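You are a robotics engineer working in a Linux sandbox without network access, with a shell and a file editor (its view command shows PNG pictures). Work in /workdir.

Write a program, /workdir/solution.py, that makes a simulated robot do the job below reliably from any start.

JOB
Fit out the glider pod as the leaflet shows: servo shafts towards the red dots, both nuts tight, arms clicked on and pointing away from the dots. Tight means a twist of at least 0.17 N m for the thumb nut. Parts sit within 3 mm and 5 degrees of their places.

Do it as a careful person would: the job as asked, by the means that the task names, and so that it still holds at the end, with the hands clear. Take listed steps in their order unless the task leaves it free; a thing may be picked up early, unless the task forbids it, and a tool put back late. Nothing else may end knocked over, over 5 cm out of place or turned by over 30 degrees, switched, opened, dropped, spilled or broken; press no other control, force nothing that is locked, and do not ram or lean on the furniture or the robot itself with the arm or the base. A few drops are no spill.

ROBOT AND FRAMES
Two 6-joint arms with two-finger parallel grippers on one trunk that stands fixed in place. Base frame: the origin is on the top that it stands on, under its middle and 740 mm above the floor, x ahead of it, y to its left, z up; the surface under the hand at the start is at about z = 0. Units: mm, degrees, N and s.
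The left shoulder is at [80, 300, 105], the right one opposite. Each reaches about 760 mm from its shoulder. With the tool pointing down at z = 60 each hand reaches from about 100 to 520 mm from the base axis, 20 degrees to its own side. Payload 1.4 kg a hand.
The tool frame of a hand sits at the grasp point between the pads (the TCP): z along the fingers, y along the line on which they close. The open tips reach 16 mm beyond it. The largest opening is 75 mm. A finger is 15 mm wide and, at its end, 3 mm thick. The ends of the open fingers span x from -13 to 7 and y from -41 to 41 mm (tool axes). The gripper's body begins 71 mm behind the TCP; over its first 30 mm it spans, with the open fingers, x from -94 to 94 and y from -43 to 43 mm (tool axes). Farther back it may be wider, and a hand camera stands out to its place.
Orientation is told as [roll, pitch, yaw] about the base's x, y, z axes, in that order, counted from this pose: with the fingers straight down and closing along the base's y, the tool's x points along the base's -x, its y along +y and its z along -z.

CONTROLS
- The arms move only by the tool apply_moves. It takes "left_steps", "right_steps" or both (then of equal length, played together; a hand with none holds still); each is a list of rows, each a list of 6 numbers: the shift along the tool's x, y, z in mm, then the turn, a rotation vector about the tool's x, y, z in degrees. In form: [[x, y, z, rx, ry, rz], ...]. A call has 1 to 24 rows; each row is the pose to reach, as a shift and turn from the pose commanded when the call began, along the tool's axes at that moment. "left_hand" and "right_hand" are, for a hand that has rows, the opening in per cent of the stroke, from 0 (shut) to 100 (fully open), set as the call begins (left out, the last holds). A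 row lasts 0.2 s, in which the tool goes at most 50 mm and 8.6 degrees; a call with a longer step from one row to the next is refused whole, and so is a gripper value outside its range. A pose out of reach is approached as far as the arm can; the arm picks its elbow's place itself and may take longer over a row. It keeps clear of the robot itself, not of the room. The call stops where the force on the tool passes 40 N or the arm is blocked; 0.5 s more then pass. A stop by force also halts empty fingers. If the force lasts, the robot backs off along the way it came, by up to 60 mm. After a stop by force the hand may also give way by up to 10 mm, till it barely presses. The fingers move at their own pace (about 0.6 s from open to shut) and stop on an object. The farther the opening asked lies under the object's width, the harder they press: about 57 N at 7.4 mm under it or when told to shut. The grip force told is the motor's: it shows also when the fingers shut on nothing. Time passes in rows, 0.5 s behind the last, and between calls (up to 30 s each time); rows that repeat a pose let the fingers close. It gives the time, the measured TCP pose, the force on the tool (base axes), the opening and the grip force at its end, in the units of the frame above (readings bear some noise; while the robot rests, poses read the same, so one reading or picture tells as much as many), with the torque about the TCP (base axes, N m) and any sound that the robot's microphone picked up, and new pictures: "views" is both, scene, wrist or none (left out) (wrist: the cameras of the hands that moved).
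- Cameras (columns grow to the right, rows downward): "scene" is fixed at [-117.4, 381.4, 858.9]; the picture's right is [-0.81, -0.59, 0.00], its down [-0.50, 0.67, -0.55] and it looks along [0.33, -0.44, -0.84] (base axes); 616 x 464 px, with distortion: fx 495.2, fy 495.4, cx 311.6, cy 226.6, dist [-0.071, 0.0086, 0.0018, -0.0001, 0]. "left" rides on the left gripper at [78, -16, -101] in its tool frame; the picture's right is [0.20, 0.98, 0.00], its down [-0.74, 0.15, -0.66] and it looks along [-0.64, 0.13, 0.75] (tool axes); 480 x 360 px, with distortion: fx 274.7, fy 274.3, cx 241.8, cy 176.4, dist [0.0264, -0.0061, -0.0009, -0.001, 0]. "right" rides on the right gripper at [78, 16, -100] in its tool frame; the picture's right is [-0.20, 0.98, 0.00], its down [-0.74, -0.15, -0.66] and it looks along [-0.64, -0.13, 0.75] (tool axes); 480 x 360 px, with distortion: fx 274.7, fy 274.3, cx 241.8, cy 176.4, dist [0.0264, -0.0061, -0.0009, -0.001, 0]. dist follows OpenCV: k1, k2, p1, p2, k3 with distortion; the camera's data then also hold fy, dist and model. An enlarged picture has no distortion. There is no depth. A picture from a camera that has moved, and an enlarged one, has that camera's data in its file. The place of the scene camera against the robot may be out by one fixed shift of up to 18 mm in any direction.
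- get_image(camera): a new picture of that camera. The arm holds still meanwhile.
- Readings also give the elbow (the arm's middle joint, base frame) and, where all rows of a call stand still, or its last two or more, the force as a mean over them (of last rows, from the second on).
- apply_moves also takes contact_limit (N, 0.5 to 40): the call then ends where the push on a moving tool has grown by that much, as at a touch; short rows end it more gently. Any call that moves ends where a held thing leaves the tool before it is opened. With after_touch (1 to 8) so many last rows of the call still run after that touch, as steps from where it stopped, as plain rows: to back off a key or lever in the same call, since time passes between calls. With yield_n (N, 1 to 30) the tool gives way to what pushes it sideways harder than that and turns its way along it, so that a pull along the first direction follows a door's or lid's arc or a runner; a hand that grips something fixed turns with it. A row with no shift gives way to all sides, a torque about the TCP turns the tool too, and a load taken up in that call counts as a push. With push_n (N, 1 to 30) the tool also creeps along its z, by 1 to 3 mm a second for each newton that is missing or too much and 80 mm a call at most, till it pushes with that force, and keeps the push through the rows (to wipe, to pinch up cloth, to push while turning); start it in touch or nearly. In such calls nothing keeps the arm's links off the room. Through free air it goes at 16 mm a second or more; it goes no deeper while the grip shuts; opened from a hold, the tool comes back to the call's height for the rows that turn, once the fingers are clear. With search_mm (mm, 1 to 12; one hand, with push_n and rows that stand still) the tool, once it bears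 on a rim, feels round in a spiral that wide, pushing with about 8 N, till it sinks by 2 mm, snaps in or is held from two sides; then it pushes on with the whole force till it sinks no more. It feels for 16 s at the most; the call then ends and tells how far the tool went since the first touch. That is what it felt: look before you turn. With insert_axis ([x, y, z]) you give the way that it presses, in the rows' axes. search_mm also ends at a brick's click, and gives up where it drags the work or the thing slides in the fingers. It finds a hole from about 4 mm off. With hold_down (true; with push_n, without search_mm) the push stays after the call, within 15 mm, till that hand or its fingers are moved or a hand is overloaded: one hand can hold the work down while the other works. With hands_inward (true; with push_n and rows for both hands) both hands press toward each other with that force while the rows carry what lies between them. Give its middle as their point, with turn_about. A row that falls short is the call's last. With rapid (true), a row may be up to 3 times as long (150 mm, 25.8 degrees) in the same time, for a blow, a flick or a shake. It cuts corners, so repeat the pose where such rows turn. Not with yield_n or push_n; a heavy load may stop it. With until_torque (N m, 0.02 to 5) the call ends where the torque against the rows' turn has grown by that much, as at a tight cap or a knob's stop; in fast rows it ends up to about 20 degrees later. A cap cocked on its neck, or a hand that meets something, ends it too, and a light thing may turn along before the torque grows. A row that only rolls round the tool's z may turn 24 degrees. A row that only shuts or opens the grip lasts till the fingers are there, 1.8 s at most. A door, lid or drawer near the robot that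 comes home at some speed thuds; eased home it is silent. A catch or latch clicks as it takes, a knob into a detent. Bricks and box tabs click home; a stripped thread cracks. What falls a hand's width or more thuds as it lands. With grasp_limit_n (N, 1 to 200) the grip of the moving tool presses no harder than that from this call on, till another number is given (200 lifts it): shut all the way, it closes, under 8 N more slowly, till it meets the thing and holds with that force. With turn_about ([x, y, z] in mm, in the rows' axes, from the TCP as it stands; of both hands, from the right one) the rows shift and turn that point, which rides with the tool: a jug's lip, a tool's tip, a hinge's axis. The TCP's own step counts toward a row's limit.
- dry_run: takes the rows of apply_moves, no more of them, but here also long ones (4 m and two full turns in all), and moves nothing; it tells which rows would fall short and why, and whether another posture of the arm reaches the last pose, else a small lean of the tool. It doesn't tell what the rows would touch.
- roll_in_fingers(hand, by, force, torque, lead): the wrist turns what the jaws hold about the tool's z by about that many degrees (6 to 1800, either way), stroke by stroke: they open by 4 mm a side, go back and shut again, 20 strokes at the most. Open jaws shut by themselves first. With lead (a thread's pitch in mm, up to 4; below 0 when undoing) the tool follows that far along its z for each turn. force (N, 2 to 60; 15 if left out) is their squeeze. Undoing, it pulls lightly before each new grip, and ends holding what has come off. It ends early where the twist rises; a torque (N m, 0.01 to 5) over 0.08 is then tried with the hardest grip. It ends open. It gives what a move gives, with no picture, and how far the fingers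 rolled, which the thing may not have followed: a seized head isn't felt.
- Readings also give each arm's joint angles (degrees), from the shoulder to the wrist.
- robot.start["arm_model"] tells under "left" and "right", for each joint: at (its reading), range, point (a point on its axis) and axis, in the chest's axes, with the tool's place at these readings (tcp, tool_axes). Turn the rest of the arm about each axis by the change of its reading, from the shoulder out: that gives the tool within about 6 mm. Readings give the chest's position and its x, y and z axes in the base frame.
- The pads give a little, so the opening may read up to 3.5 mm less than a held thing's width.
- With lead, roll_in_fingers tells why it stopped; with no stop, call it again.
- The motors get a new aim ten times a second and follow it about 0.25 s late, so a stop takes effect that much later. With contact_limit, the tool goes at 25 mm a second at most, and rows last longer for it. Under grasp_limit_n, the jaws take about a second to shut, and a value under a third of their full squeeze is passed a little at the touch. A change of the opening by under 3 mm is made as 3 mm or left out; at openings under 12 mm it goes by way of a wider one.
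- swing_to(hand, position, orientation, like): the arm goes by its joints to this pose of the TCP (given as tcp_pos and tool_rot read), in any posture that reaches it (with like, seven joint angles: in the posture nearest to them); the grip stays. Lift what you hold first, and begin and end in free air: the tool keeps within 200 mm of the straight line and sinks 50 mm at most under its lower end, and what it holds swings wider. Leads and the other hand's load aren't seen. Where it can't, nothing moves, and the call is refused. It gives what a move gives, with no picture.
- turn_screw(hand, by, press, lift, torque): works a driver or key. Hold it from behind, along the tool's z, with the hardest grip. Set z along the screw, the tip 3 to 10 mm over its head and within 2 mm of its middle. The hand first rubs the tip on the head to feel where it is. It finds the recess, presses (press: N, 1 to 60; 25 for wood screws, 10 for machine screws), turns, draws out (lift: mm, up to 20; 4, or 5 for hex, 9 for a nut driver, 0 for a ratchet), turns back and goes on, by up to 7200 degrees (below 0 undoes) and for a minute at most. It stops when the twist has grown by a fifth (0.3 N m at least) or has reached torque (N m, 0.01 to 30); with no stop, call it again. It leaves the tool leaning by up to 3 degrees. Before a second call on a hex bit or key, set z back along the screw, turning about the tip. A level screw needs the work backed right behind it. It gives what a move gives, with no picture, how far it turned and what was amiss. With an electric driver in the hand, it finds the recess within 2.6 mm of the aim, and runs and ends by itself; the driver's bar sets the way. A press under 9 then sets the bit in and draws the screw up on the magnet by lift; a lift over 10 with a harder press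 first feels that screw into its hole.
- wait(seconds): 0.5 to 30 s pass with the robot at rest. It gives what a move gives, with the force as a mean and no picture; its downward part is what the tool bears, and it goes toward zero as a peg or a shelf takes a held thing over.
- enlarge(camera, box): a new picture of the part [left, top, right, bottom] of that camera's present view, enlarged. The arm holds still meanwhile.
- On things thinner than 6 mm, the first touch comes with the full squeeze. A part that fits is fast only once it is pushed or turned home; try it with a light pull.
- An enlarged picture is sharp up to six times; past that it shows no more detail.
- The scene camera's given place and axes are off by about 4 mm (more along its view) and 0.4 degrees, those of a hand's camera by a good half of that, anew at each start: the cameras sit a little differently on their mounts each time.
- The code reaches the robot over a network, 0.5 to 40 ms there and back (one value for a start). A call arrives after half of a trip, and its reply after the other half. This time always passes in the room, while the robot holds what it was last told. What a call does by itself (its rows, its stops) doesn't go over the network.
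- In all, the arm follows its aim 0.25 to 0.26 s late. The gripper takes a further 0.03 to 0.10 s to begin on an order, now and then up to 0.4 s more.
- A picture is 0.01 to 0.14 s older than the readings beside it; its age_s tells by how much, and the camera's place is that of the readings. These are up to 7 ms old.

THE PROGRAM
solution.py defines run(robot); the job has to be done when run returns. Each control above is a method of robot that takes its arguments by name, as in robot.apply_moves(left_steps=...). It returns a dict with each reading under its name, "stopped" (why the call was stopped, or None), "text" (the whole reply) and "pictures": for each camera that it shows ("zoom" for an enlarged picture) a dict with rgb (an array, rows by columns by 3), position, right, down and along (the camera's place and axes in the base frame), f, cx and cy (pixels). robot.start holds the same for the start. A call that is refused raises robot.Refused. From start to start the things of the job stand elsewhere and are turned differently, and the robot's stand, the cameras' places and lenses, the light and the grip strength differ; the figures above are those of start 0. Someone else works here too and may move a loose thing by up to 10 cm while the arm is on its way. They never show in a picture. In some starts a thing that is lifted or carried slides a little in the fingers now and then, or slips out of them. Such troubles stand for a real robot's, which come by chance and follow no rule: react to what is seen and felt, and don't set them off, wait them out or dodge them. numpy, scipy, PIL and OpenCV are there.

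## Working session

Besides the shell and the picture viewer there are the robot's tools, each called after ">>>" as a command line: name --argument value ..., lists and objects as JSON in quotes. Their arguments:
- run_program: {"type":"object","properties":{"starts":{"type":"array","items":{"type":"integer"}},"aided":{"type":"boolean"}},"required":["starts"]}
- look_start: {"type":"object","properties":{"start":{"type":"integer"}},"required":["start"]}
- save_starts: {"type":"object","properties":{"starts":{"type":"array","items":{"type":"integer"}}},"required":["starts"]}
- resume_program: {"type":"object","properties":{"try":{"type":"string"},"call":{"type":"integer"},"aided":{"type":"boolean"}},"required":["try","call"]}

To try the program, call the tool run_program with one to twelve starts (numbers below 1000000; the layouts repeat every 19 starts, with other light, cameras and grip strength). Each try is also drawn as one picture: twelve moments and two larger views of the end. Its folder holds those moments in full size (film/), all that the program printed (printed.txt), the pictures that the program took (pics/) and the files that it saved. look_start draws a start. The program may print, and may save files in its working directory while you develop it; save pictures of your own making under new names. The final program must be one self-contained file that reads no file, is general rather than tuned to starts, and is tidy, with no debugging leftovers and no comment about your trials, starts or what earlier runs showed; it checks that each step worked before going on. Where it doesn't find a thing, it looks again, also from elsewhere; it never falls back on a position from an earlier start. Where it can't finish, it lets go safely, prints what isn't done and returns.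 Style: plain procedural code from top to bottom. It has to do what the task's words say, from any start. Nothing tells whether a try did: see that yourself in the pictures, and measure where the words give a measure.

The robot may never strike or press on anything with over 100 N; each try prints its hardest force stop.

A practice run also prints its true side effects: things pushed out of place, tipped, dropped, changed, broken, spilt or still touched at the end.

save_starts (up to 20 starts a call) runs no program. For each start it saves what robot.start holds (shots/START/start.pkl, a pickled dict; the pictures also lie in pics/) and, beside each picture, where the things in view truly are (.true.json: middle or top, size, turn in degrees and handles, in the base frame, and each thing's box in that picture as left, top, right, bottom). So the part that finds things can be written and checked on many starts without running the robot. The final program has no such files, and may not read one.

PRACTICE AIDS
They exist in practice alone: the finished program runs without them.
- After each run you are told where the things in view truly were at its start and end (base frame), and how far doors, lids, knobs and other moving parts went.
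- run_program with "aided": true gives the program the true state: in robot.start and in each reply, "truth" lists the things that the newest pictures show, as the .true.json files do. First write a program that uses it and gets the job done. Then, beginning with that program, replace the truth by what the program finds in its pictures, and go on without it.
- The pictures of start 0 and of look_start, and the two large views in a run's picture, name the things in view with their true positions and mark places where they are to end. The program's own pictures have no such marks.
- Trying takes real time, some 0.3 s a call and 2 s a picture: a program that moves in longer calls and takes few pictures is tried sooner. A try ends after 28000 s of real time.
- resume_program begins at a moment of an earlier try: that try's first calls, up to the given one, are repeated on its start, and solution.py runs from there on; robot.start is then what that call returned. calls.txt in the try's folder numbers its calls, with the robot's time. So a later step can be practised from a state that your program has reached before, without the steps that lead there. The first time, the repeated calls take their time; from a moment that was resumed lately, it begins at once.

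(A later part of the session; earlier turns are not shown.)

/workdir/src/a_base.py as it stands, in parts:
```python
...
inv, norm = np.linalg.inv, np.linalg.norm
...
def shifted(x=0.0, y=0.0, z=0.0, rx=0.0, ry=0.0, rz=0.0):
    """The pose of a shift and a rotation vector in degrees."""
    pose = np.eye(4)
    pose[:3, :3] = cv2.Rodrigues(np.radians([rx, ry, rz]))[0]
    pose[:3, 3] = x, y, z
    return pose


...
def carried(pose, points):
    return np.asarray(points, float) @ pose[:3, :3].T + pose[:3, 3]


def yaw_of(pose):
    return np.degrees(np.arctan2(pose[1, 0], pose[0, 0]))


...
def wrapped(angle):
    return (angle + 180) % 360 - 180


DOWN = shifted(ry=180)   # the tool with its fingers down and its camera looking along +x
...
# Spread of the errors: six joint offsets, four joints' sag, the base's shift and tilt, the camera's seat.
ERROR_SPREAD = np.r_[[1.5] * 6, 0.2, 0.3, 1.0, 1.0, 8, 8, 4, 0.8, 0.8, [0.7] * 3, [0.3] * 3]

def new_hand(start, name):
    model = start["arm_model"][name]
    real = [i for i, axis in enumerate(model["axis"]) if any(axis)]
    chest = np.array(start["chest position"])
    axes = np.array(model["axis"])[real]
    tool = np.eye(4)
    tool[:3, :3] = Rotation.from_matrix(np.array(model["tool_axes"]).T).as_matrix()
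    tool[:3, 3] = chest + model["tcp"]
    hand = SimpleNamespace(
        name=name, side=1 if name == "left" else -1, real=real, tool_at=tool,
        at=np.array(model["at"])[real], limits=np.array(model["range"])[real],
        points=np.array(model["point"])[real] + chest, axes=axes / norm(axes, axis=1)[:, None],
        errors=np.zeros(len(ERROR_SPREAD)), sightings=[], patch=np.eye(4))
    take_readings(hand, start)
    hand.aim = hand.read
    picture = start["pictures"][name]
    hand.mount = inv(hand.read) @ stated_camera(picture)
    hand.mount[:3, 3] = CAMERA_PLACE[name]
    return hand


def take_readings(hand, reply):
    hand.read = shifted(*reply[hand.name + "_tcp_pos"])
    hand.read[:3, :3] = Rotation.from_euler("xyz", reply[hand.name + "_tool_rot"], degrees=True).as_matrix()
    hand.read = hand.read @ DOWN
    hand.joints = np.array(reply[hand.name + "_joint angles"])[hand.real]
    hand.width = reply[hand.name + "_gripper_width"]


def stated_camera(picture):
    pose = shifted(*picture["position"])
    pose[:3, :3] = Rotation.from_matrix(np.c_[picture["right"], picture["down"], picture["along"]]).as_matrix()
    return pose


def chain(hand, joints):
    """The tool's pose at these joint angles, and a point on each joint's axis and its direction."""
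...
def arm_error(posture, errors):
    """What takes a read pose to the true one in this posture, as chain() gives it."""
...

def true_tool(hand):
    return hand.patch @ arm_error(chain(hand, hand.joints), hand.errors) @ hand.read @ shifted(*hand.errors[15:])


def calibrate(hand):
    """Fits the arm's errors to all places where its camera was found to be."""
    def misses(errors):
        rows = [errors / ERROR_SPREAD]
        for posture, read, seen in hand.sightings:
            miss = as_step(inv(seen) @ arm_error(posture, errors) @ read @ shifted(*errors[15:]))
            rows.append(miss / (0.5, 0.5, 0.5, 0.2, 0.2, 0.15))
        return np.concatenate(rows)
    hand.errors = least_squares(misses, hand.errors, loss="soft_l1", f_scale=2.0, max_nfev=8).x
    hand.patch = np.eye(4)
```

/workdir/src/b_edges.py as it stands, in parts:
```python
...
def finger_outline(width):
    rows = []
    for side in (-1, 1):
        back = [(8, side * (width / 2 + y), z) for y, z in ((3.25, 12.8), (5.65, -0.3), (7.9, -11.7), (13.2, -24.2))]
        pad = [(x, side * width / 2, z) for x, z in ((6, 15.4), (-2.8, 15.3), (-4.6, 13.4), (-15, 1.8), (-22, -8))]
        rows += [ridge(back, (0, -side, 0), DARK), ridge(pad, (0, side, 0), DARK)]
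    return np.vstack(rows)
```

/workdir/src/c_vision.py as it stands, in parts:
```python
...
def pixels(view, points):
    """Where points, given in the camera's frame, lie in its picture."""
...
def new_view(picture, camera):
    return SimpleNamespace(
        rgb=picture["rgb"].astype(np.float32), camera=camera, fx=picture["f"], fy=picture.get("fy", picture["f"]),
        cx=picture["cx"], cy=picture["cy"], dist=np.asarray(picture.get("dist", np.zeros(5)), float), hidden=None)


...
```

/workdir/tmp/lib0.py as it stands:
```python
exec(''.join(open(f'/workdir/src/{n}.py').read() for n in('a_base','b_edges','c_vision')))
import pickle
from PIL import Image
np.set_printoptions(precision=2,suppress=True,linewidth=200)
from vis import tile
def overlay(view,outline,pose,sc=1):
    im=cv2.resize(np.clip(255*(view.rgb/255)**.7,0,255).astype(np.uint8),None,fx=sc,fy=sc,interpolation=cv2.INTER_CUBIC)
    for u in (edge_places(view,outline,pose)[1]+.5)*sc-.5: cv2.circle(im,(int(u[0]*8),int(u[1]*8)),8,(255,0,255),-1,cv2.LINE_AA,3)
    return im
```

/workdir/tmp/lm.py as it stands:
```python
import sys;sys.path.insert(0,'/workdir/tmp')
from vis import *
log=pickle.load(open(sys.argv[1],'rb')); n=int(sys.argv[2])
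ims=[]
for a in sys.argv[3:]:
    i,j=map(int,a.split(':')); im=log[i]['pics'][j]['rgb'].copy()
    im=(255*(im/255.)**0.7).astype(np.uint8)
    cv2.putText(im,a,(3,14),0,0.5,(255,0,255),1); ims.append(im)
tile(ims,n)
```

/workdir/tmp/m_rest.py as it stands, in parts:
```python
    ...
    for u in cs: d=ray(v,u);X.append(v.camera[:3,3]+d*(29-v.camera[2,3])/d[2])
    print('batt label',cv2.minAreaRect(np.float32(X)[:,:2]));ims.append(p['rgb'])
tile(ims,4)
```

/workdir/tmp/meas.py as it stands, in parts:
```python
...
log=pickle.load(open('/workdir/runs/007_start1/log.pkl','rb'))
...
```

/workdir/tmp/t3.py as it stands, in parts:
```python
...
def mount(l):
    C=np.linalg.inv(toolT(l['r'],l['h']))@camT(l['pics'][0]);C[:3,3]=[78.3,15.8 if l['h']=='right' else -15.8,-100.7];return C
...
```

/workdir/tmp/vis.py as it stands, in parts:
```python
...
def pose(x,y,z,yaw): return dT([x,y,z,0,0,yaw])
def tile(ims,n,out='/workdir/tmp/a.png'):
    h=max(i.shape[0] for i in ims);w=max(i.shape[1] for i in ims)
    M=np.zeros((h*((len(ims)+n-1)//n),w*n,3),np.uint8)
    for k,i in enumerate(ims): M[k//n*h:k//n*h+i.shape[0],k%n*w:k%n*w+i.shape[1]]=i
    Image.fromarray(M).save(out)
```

View /workdir/tmp/a.png

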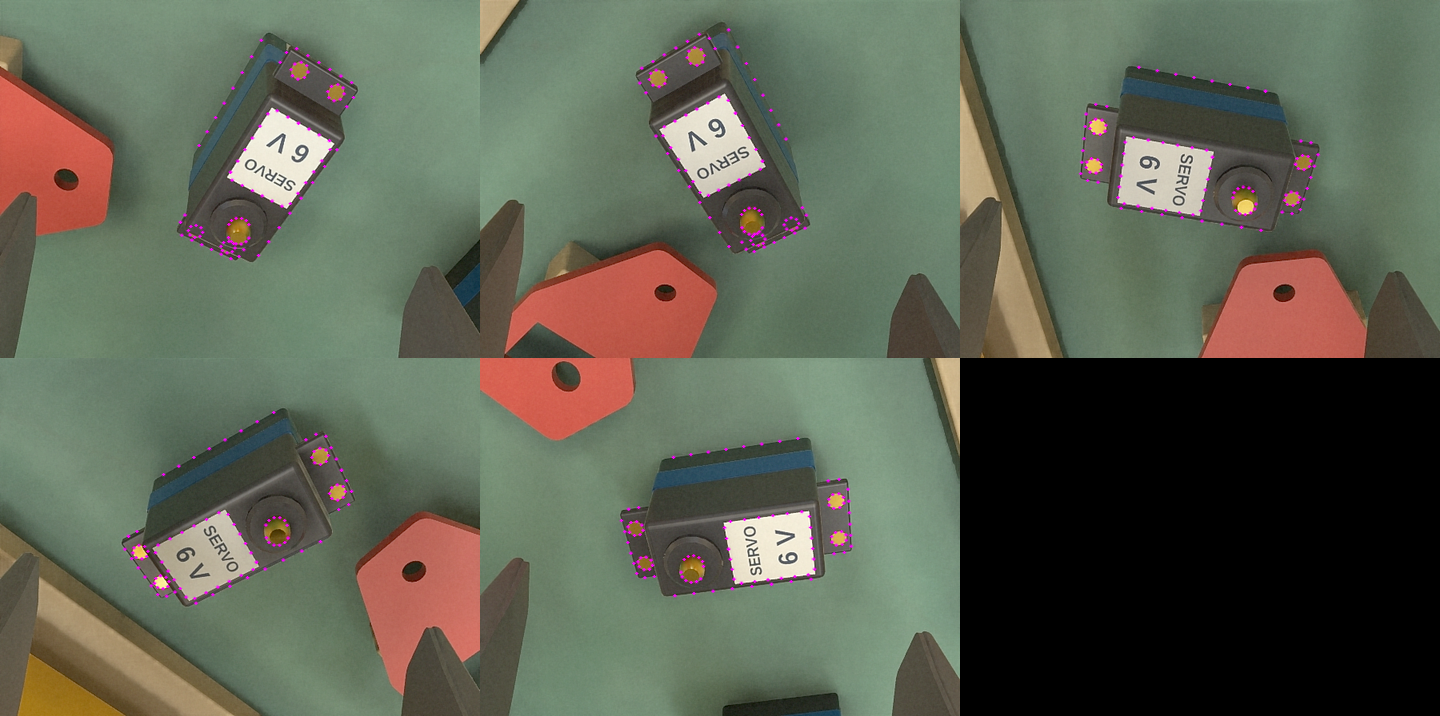

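```bash
cd /workdir/tmp && export OMP_NUM_THREADS=1 && sed -i 's/np.float32(X)\[:,:2\]/np.float32(X)[:,:2].copy()/' m_rest.py && python m_rest.py
```

```text
{'w0': 4.72, 'w1': 2.99, 'zl': 9.49, 'zb': 6.37, 'tip': -28.01, 'd0': -12.59, 'dd': -4.15, 'dr': 0.79} med 0.11993199398791471
{'zb': 5.39, 'h': 2.86} med 0.20809299588972258
stud top 18.699999999999967 3.5143483858878195
stud top 17.49999999999997 4.3401516150992645
stud top 17.099999999999973 2.8994801547545768
stud top 19.29999999999997 1.3890842275492503
batt label ((392.853515625, 224.86788940429688), (41.6406135559082, 17.6983642578125), 44.059112548828125)
batt label ((393.78521728515625, 226.99095153808594), (41.79962158203125, 17.41674041748047), 44.062225341796875)
batt label ((396.3351745605469, 227.45668029785156), (41.745452880859375, 17.319700241088867), 43.903568267822266)
batt label ((393.4802551269531, 222.52359008789062), (41.10670471191406, 17.72374153137207), 43.51140594482422)
```

View /workdir/tmp/a.png

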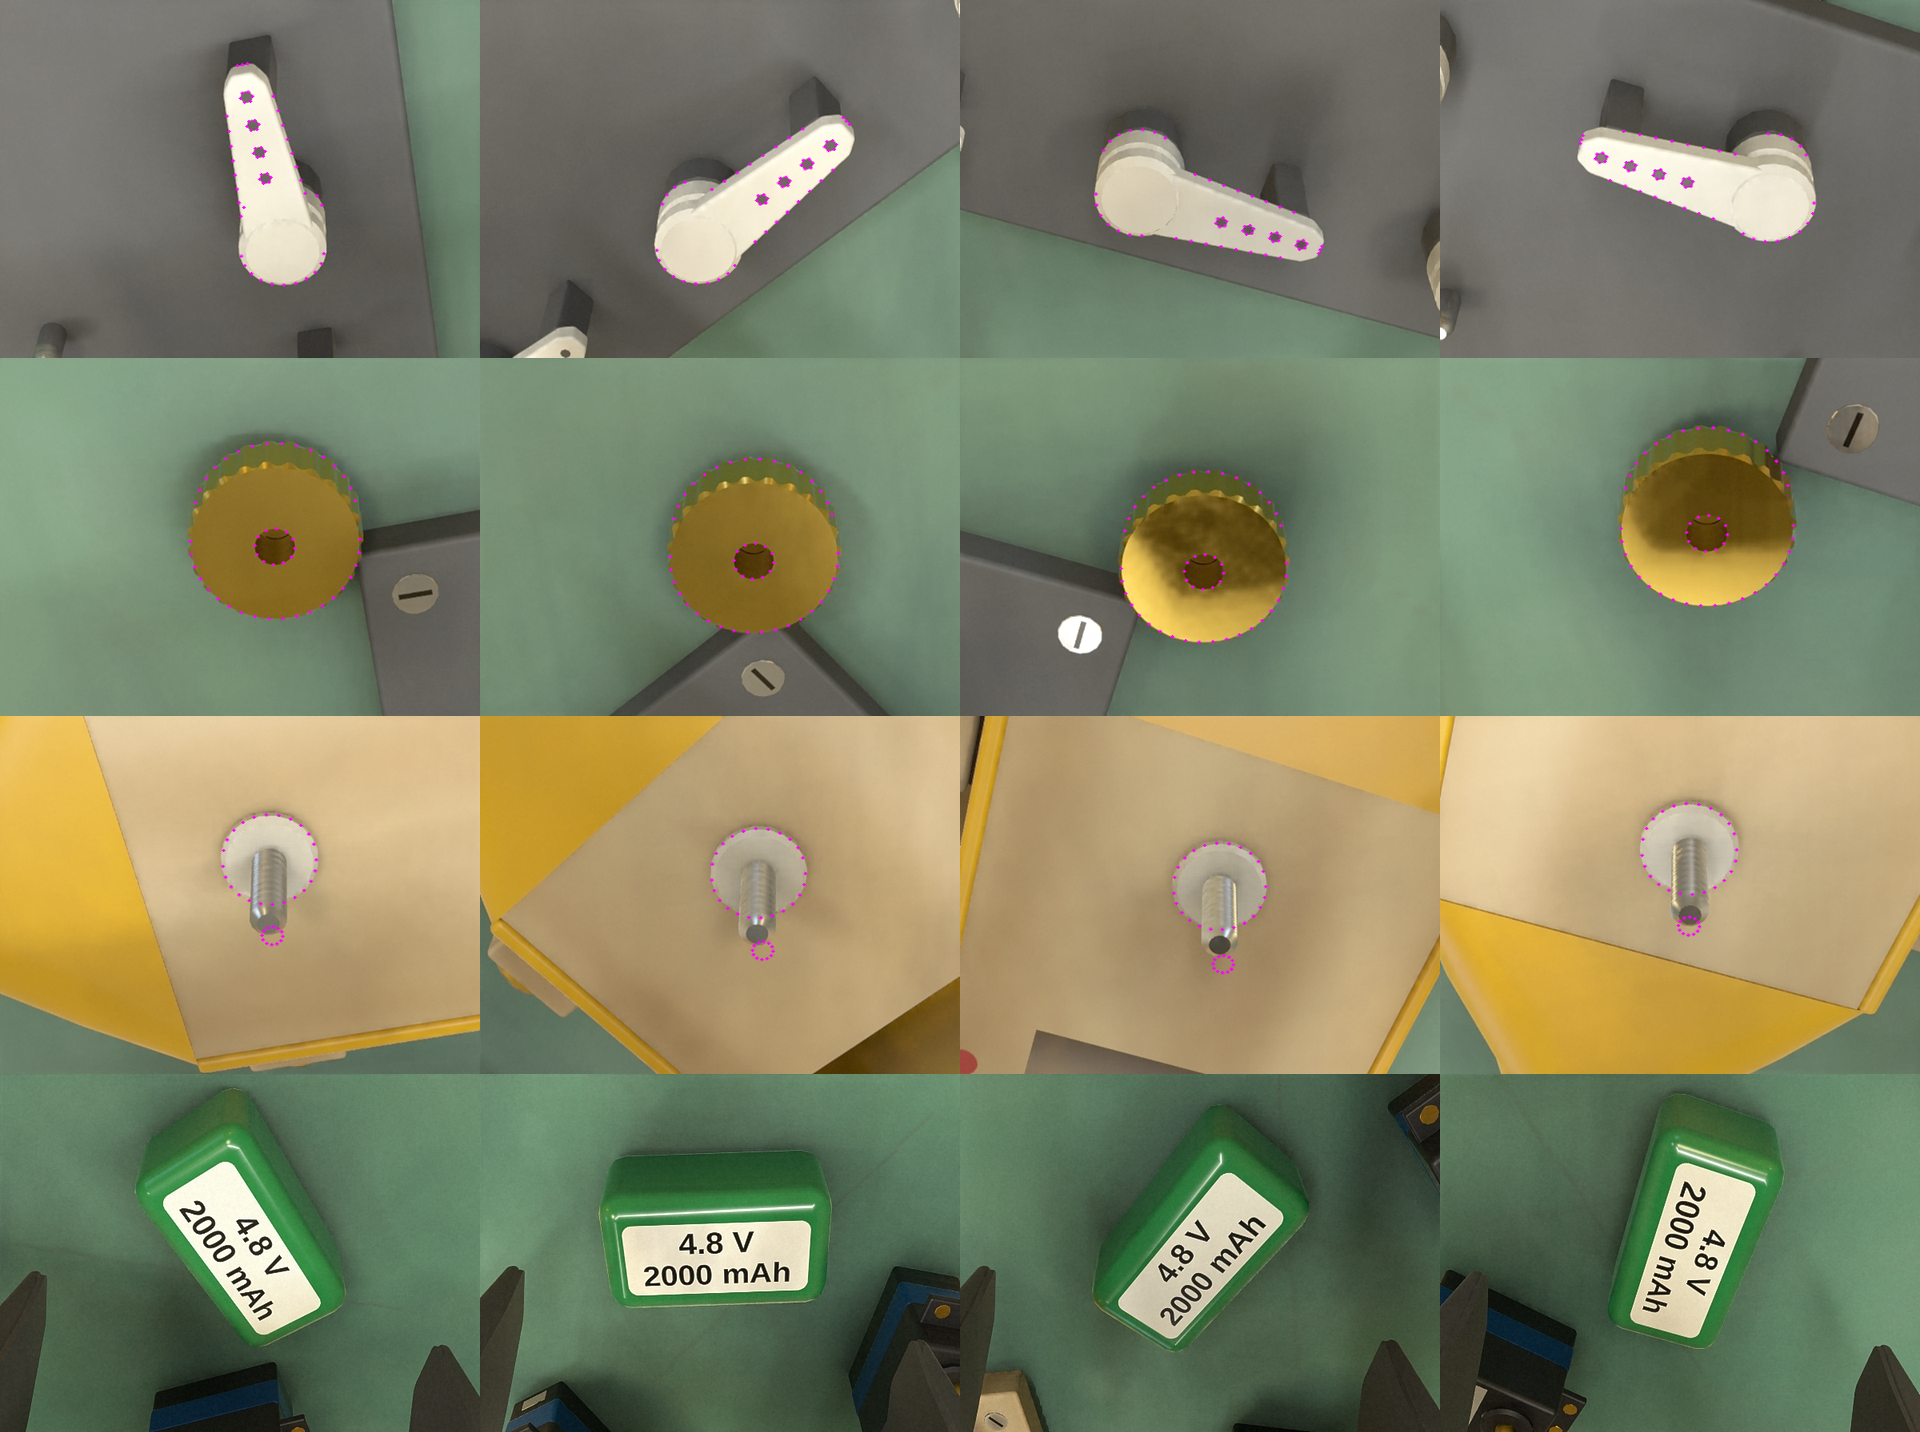

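```bash
cd /workdir && export OMP_NUM_THREADS=1
sed -n 1,45p tmp/ba2.py; python - <<'EOF'
import pickle,numpy as np
for s in range(19):
    st=pickle.load(open(f'shots/{s}/start.pkl','rb'))
    print(s,[np.median(st['pictures'][c]['rgb'][:120].reshape(-1,3),0) for c in('left','right')],np.percentile(st['pictures']['left']['rgb'].reshape(-1,3),99,axis=0))
print(st['arm_model']['right'])
EOF
python tmp/lm.py runs/006_start4/log.pkl 3 1:0 5:0 12:0 33:0 40:0 50:0
```

```text
import sys;sys.path.insert(0,'tmp')
from vis import *
from scipy.sparse import lil_matrix
log=pickle.load(open('runs/005_start1/log.pkl','rb'))
par=dict(px=285.5,py=0,pz=56,a=20.4,b=10.4,pitch=45,dx=31,dr=3,sy=90,wr=7,wz=2.5,bx=18,by0=122,by1=182,bz=0,fa=20.7,fb=10.7,fp=45,fh=90,fr=3.2,fw=28,fl=100.5,fe=11,fs=64,
  hx=334,hy=-263,hz=8,ha=80,hb=38,ar=6,ax=10.5,az=26,pyaw=0)
names=list(par)
L=np.array([.33,.33,.33]);RED=np.array([1,-1,0.])
def model(v):
    d=type('o',(),dict(zip(names,v)));o=[]
    for k in(-1,0,1):
        o+=[(rect(d.px,d.py+k*d.pitch,d.a,d.b,d.pz),-L*1),(circ(d.px+d.dx,d.py+k*d.pitch,d.dr,d.pz),np.array([0,-1,0]))]
        o+=[(rect(414,-85+k*d.fp,d.fa,d.fb,20),-RED)]
        o+=[(circ(334+52*k+d.ax,-243,d.ar,d.az,8,-80,80),L)]
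    for k in(-1,1):
        o+=[(circ(414,-85+k*d.fh,d.fr,20),-RED),(circ(d.px,d.py+k*d.sy,d.wr,d.pz+d.wz),np.array([-.5,-.5,1.5]))]
    o+=[(rect(d.px,d.py+(d.by0+d.by1)/2,d.bx,(d.by1-d.by0)/2,d.pz+d.bz),np.array([-1,0,0]))]
    o+=[(poly([(414+x,-85+y) for x,y in[(d.fw,-d.fs),(d.fw,d.fs),(d.fe,d.fl),(-d.fe,d.fl),(-d.fw,d.fs),(-d.fw,-d.fs),(-d.fe,-d.fl),(d.fe,-d.fl)]],20),RED)]
    return np.vstack([m for m,w in o]),np.vstack([np.tile(w,(len(m),1)) for m,w in o]),np.concatenate([[i]*len(m) for i,(m,w) in enumerate(o)])
v=np.array([par[n] for n in names],float)
views=[0,1,2,3,4,5,6,9,14,15,16,17,18]
from scipy.optimize import minimize
M,W,G=model(v)
def fitpose(l,T,rngs):
    p=l['pics'][0]
    for rng in rngs:
        q,n,ok=search(p,T,M,W,rng,20)
        f=lambda x:np.r_[((proj(p,T@dT(x),M[ok,:3])-q[ok])*n[ok]).sum(1),x*0.05]
        s=least_squares(f,np.zeros(6),loss='cauchy',f_scale=max(.5,rng/5));T=T@dT(s.x)
    q,n,ok=search(p,T,M,W,2,20);r=((proj(p,T,M[:,:3])-q)*n).sum(1)
    return T,(ok&(abs(r)<1)).sum()

Ts=pickle.load(open('tmp/Ts.pkl','rb'))
free=[n for n in names if n not in('hx','hy','hz','ha','hb','pyaw','fp','az')]
fi=[names.index(n) for n in free]
for rng in(8,5,3,2,2):
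    M,W,G=model(v);obs=[]
    for k,i in enumerate(views):
        for p in log[i]['pics'][1:]:
            q,n,ok=search(p,Ts[i],M,W,rng,25);obs.append((k,p,q[ok],n[ok],ok))
    def f(x):
        vv=v.copy();vv[fi]=x[:len(fi)];M=model(vv)[0]
        return np.concatenate([((proj(p,Ts[views[k]]@dT(x[len(fi)+6*k:][:6]),M[ok,:3])-q)*n).sum(1) for k,p,q,n,ok in obs])
    s=least_squares(f,np.r_[v[fi],np.zeros(6*len(views))],loss='cauchy',f_scale=rng/5,max_nfev=8)
    v[fi]=s.x[:len(fi)]
0 [array([ 93., 123.,  94.]), array([ 76., 101.,  76.])] [231. 217. 185.]
1 [array([104., 132., 101.]), array([109., 135., 105.])] [239.   238.   220.01]
2 [array([125., 161., 128.]), array([117., 151., 122.])] [255. 255. 235.]
3 [array([129., 159., 125.]), array([ 90., 114.,  89.])] [255. 255. 242.]
4 [array([100., 128., 104.]), array([100., 105.,  90.])] [246. 252. 245.]
5 [array([ 99., 111.,  77.]), array([ 90., 125.,  98.])] [250. 208. 167.]
6 [array([130., 166., 137.]), array([ 97., 128., 103.])] [255. 254. 238.]
7 [array([ 96., 123.,  96.]), array([101., 112.,  88.])] [234. 226. 201.]
8 [array([138., 168., 135.]), array([127., 130., 124.])] [255. 255. 255.]
9 [array([ 80., 109.,  90.]), array([104., 142., 116.])] [190. 180. 164.]
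10 [array([130., 159., 125.]), array([122., 155., 125.])] [255. 251. 232.]
11 [array([132., 168., 130.]), array([102., 132., 102.])] [255. 255. 254.]
12 [array([116., 152., 124.]), array([ 92., 124., 101.])] [247. 236. 210.]
13 [array([102., 128., 103.]), array([ 94., 127., 105.])] [246. 232. 207.]
14 [array([128., 157., 118.]), array([116., 137., 102.])] [255. 253. 234.]
15 [array([109., 135., 103.]), array([119., 150., 108.])] [235. 225. 195.]
16 [array([115., 145., 115.]), array([100., 118.,  91.])] [255. 255. 243.]
17 [array([ 95., 124.,  93.]), array([ 90., 116.,  88.])] [234. 219. 183.]
18 [array([113., 153., 125.]), array([103., 137., 105.])] [252. 253. 232.]
{'at': [0.35, 26.35, 0.0, 73.32, 81.83, 89.83, 0.68], 'range': [[-148.0, 173.0], [-88.0, 118.0], [0.0, 0.0], [2.0, 175.0], [-88.0, 88.0], [2.0, 178.0], [-118.0, 118.0]], 'point': [[60.0, -300.0, -40.9], [80.0, -299.9, 0.0], [80.0, -299.9, 0.0], [197.2, -299.1, 236.6], [448.8, -297.6, 254.6], [486.3, -297.4, 179.6], [445.9, -297.5, 145.3]], 'axis': [[0.0, 0.0, 1.0], [-0.0061, 1.0, 0.0], [0.0, 0.0, 0.0], [-0.0061, 1.0, 0.0], [-0.0061, 1.0, 0.0], [-0.9996, -0.0061, 0.0261], [-0.0262, 0.0028, -0.9997]], 'slides': [False, False, False, False, False, False, False], 'tcp': [398.5, -296.9, 15.5], 'tool_axes': [[-0.9996, 0.0057, 0.0262], [0.0058, 1.0, 0.0027], [-0.0262, 0.0028, -0.9997]]}
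```

View /workdir/tmp/a.png

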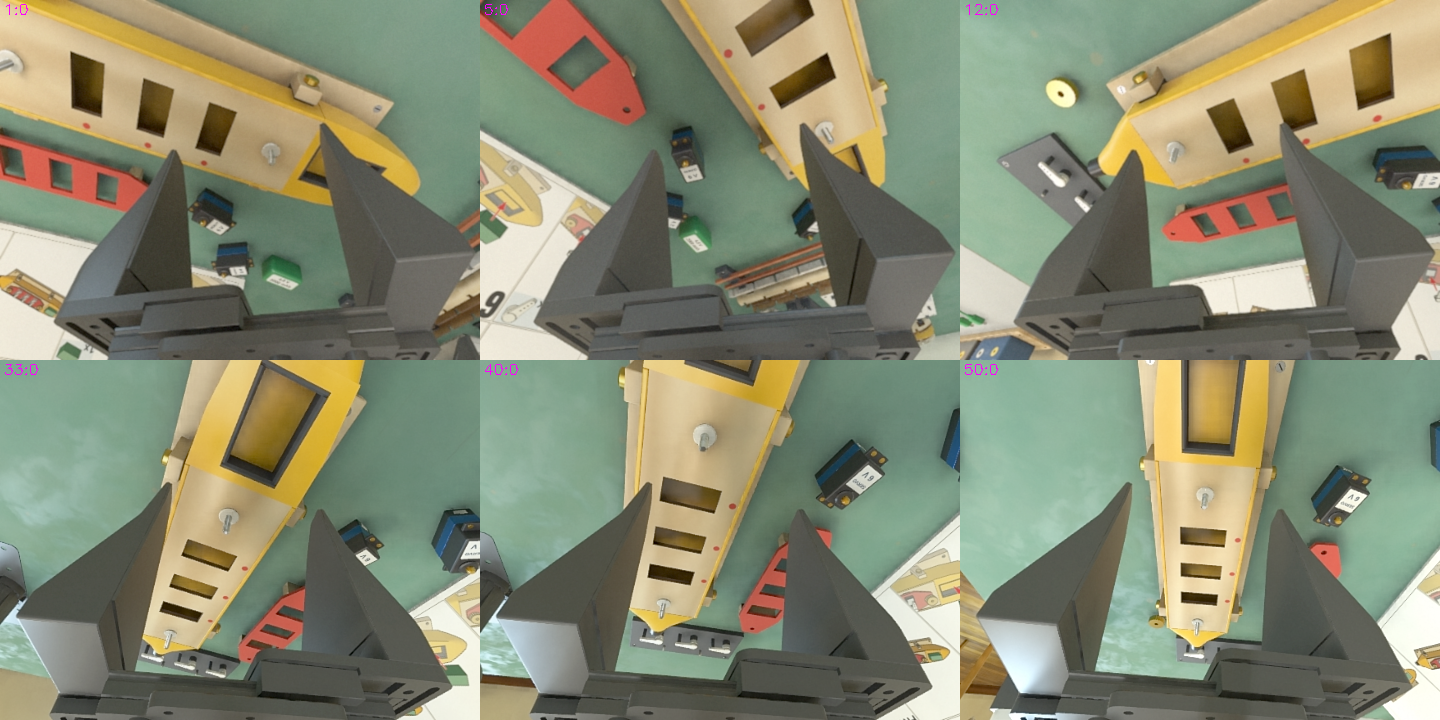

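```bash
cd /workdir/tmp && export OMP_NUM_THREADS=1 && cat > m_fing.py <<'EOF'
from meas import *
ims=[]
st=pickle.load(open('/workdir/shots/1/start.pkl','rb'))
for i in(0,1,3,4,5,7):
    e=log[i];h=e['h'];hand=new_hand(st,h);p=e['pics'][0];w=e['r'][h+'_gripper_width']
    if i in(0,4):
        v=new_view(p,hand.mount);z=[new_view(q,hand.mount) for q in e['pics'][1:2]]
        f=fit([v]+z,finger_outline(w),np.eye(4),[4,4,5,.3,.3,.3],7);mount=inv(f.pose)@hand.mount;print(h,f.share,mount[:3,3])
        print(np.round(inv(stated_camera(p))@stated_camera(e['pics'][1]),3),e['pics'][1]['f'],e['pics'][1]['cx'],e['pics'][1]['cy'])
    v=new_view(p,mount);im=(255*(p['rgb']/255.)**.6).astype(np.uint8).copy()
    for s in(-1,1):
        secs=[[(x,s*(w/2+y),z) for x in xs for y in(0,t)] for z,xs,t in((16,(7,-4),3),(-12,(8,-25),8),(-25,(8,-32),13),(-52,(8,-50),30),(-72,(8,-60),30))]
        for a,b in zip(secs,secs[1:]):
            uv=pixels(v,carried(inv(mount),a+b));cv2.polylines(im,[cv2.convexHull(uv.astype(np.int32))],True,(255,0,255))
    uv=pixels(v,carried(inv(mount),[(x,y,z) for x in(-62,0) for y in(-55,55) for z in(-62,-100)]));cv2.polylines(im,[cv2.convexHull(uv.astype(np.int32))],True,(0,255,255))
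    ims.append(im)
tile(ims,3)
EOF
python m_fing.py
```

```text
right 0.9668874172185431 [ 78.12  14.51 -96.02]
[[ 1. -0.  0.  0.]
 [ 0.  1.  0. -0.]
 [ 0.  0.  1.  0.]
 [ 0.  0.  0.  1.]] 548.2 243.1 231.3
left 0.8758169934640523 [ 77.95 -15.13 -98.67]
[[ 1. -0. -0.  0.]
 [ 0.  1. -0.  0.]
 [-0.  0.  1.  0.]
 [ 0.  0.  0.  1.]] 548.2 243.1 231.3
```

View /workdir/tmp/a.png

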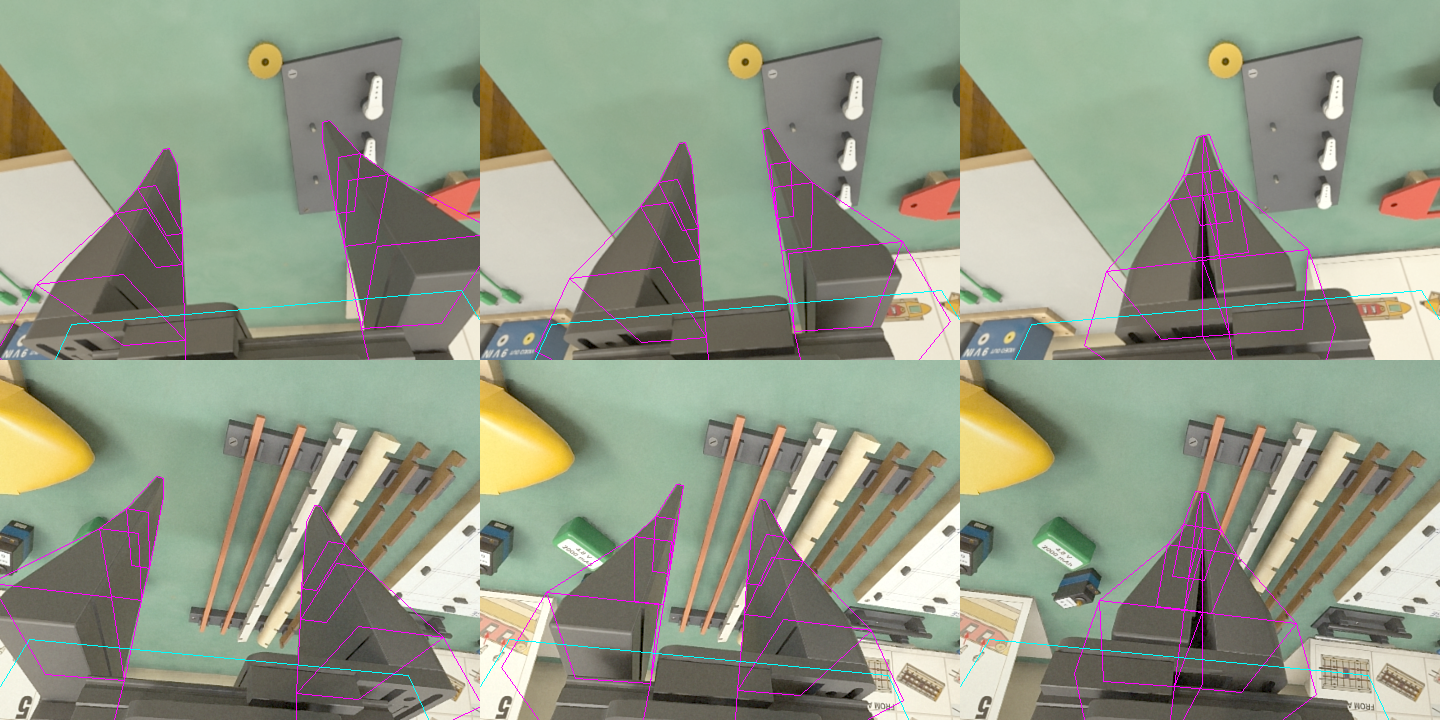

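```bash
cd /workdir && export OMP_NUM_THREADS=1 && python - <<'EOF'
s=open('src/a_base.py').read()
s=s.replace("8, 8, 4, 0.8, 0.8, [0.7] * 3, [0.3] * 3]","8, 8, 4, 0.8, 0.8, 1.5, 0.7, 1.0, [0.3] * 3]")
s=s.replace("""    take_readings(hand, start)
    hand.aim = hand.read
    picture = start["pictures"][name]
    hand.mount = inv(hand.read) @ stated_camera(picture)
""","""    take_readings(hand, start)
    hand.mount = inv(hand.read) @ stated_camera(start["pictures"][name])
""")
s=s.replace("sightings=[], patch=np.eye(4))","sightings=[], patch=np.eye(4), held=None)")
i=s.index('def true_tool(hand)');j=s.index('def calibrate')
s=s[:i]+'''def true_pose(hand, posture, read):
    return hand.patch @ arm_error(posture, hand.errors) @ read @ shifted(*hand.errors[15:])


def true_tool(hand):
    return true_pose(hand, chain(hand, hand.joints), hand.read)


def bearing(hand, point):
    """The direction from the arm's base to a point, in degrees."""
    return np.degrees(np.arctan2(*(point - hand.points[0])[1::-1]))


def solve(hand, pose, margin=3.0):
    """The joint angles that bring the true tool to this pose, or None where they come within the margin of a limit."""
    azimuth = bearing(hand, carried(pose, (-44, 0, 0)))
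    joints = np.array([azimuth, 25, 85, 60, 90, wrapped(azimuth - yaw_of(pose @ DOWN))])
    if abs(joints[5]) > 150:
        return None
    for _ in range(10):
        tool, points, axes = posture = chain(hand, joints)
        now = true_pose(hand, posture, tool)
        miss = np.r_[pose[:3, 3] - now[:3, 3], np.degrees(cv2.Rodrigues(pose[:3, :3] @ now[:3, :3].T)[0][:, 0])]
        if abs(miss).max() < 0.1:
            inside = (joints > hand.limits[:, 0] + margin) & (joints < hand.limits[:, 1] - margin)
            return joints if inside.all() and 30 < joints[2] < 150 and 25 < joints[4] < 155 else None
        slopes = np.r_[np.radians(np.cross(axes, now[:3, 3] - points)).T, axes.T]
        step = np.linalg.lstsq(slopes, miss, rcond=None)[0]
        joints = joints + step * min(1, 30 / abs(step).max())
    return None


'''+s[j:]
open('src/a_base.py','w').write(s)
EOF
cat > tmp/reach.py <<'EOF'
import sys,time;sys.path.insert(0,'/workdir/tmp')
from lib0 import *
st=pickle.load(open('/workdir/shots/1/start.pkl','rb'));hand=new_hand(st,'right')
t=time.time();n=0
for z in(20,45,70,100,130,160,200,240):
    row=[]
    for lean in(0,15,30):
        ok=[r for r in range(40,720,10) if solve(hand,shifted(60+r,-300,z,ry=-lean)@DOWN) is not None];n+=68
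        row.append((ok[0],ok[-1]) if ok else None)
    print(z,row,solve(hand,shifted(60+250,-300,z)@DOWN))
print((time.time()-t)/n)
EOF
python tmp/reach.py
```

```text
20 [(100, 460), (150, 520), (230, 590)] [  0.01   9.73 118.61  51.64  90.     0.  ]
45 [(50, 440), (100, 510), (200, 580)] [  0.01   7.67 114.9   57.42  90.     0.  ]
70 [(40, 430), (40, 500), (40, 570)] [  0.01   6.16 110.71  63.12  90.     0.  ]
100 [(50, 400), (50, 490), (50, 560)] [  0.01   5.06 105.01  69.92  90.     0.  ]
130 [(100, 360), (70, 470), (60, 540)] [ 0.01  4.73 98.55 76.72 90.    0.  ]
160 [(170, 280), (100, 440), (70, 520)] [ 0.01  5.17 91.22 83.59 90.    0.  ]
200 [None, (160, 380), (100, 490)] None
240 [None, None, (140, 450)] None
0.0017732447561095742
```

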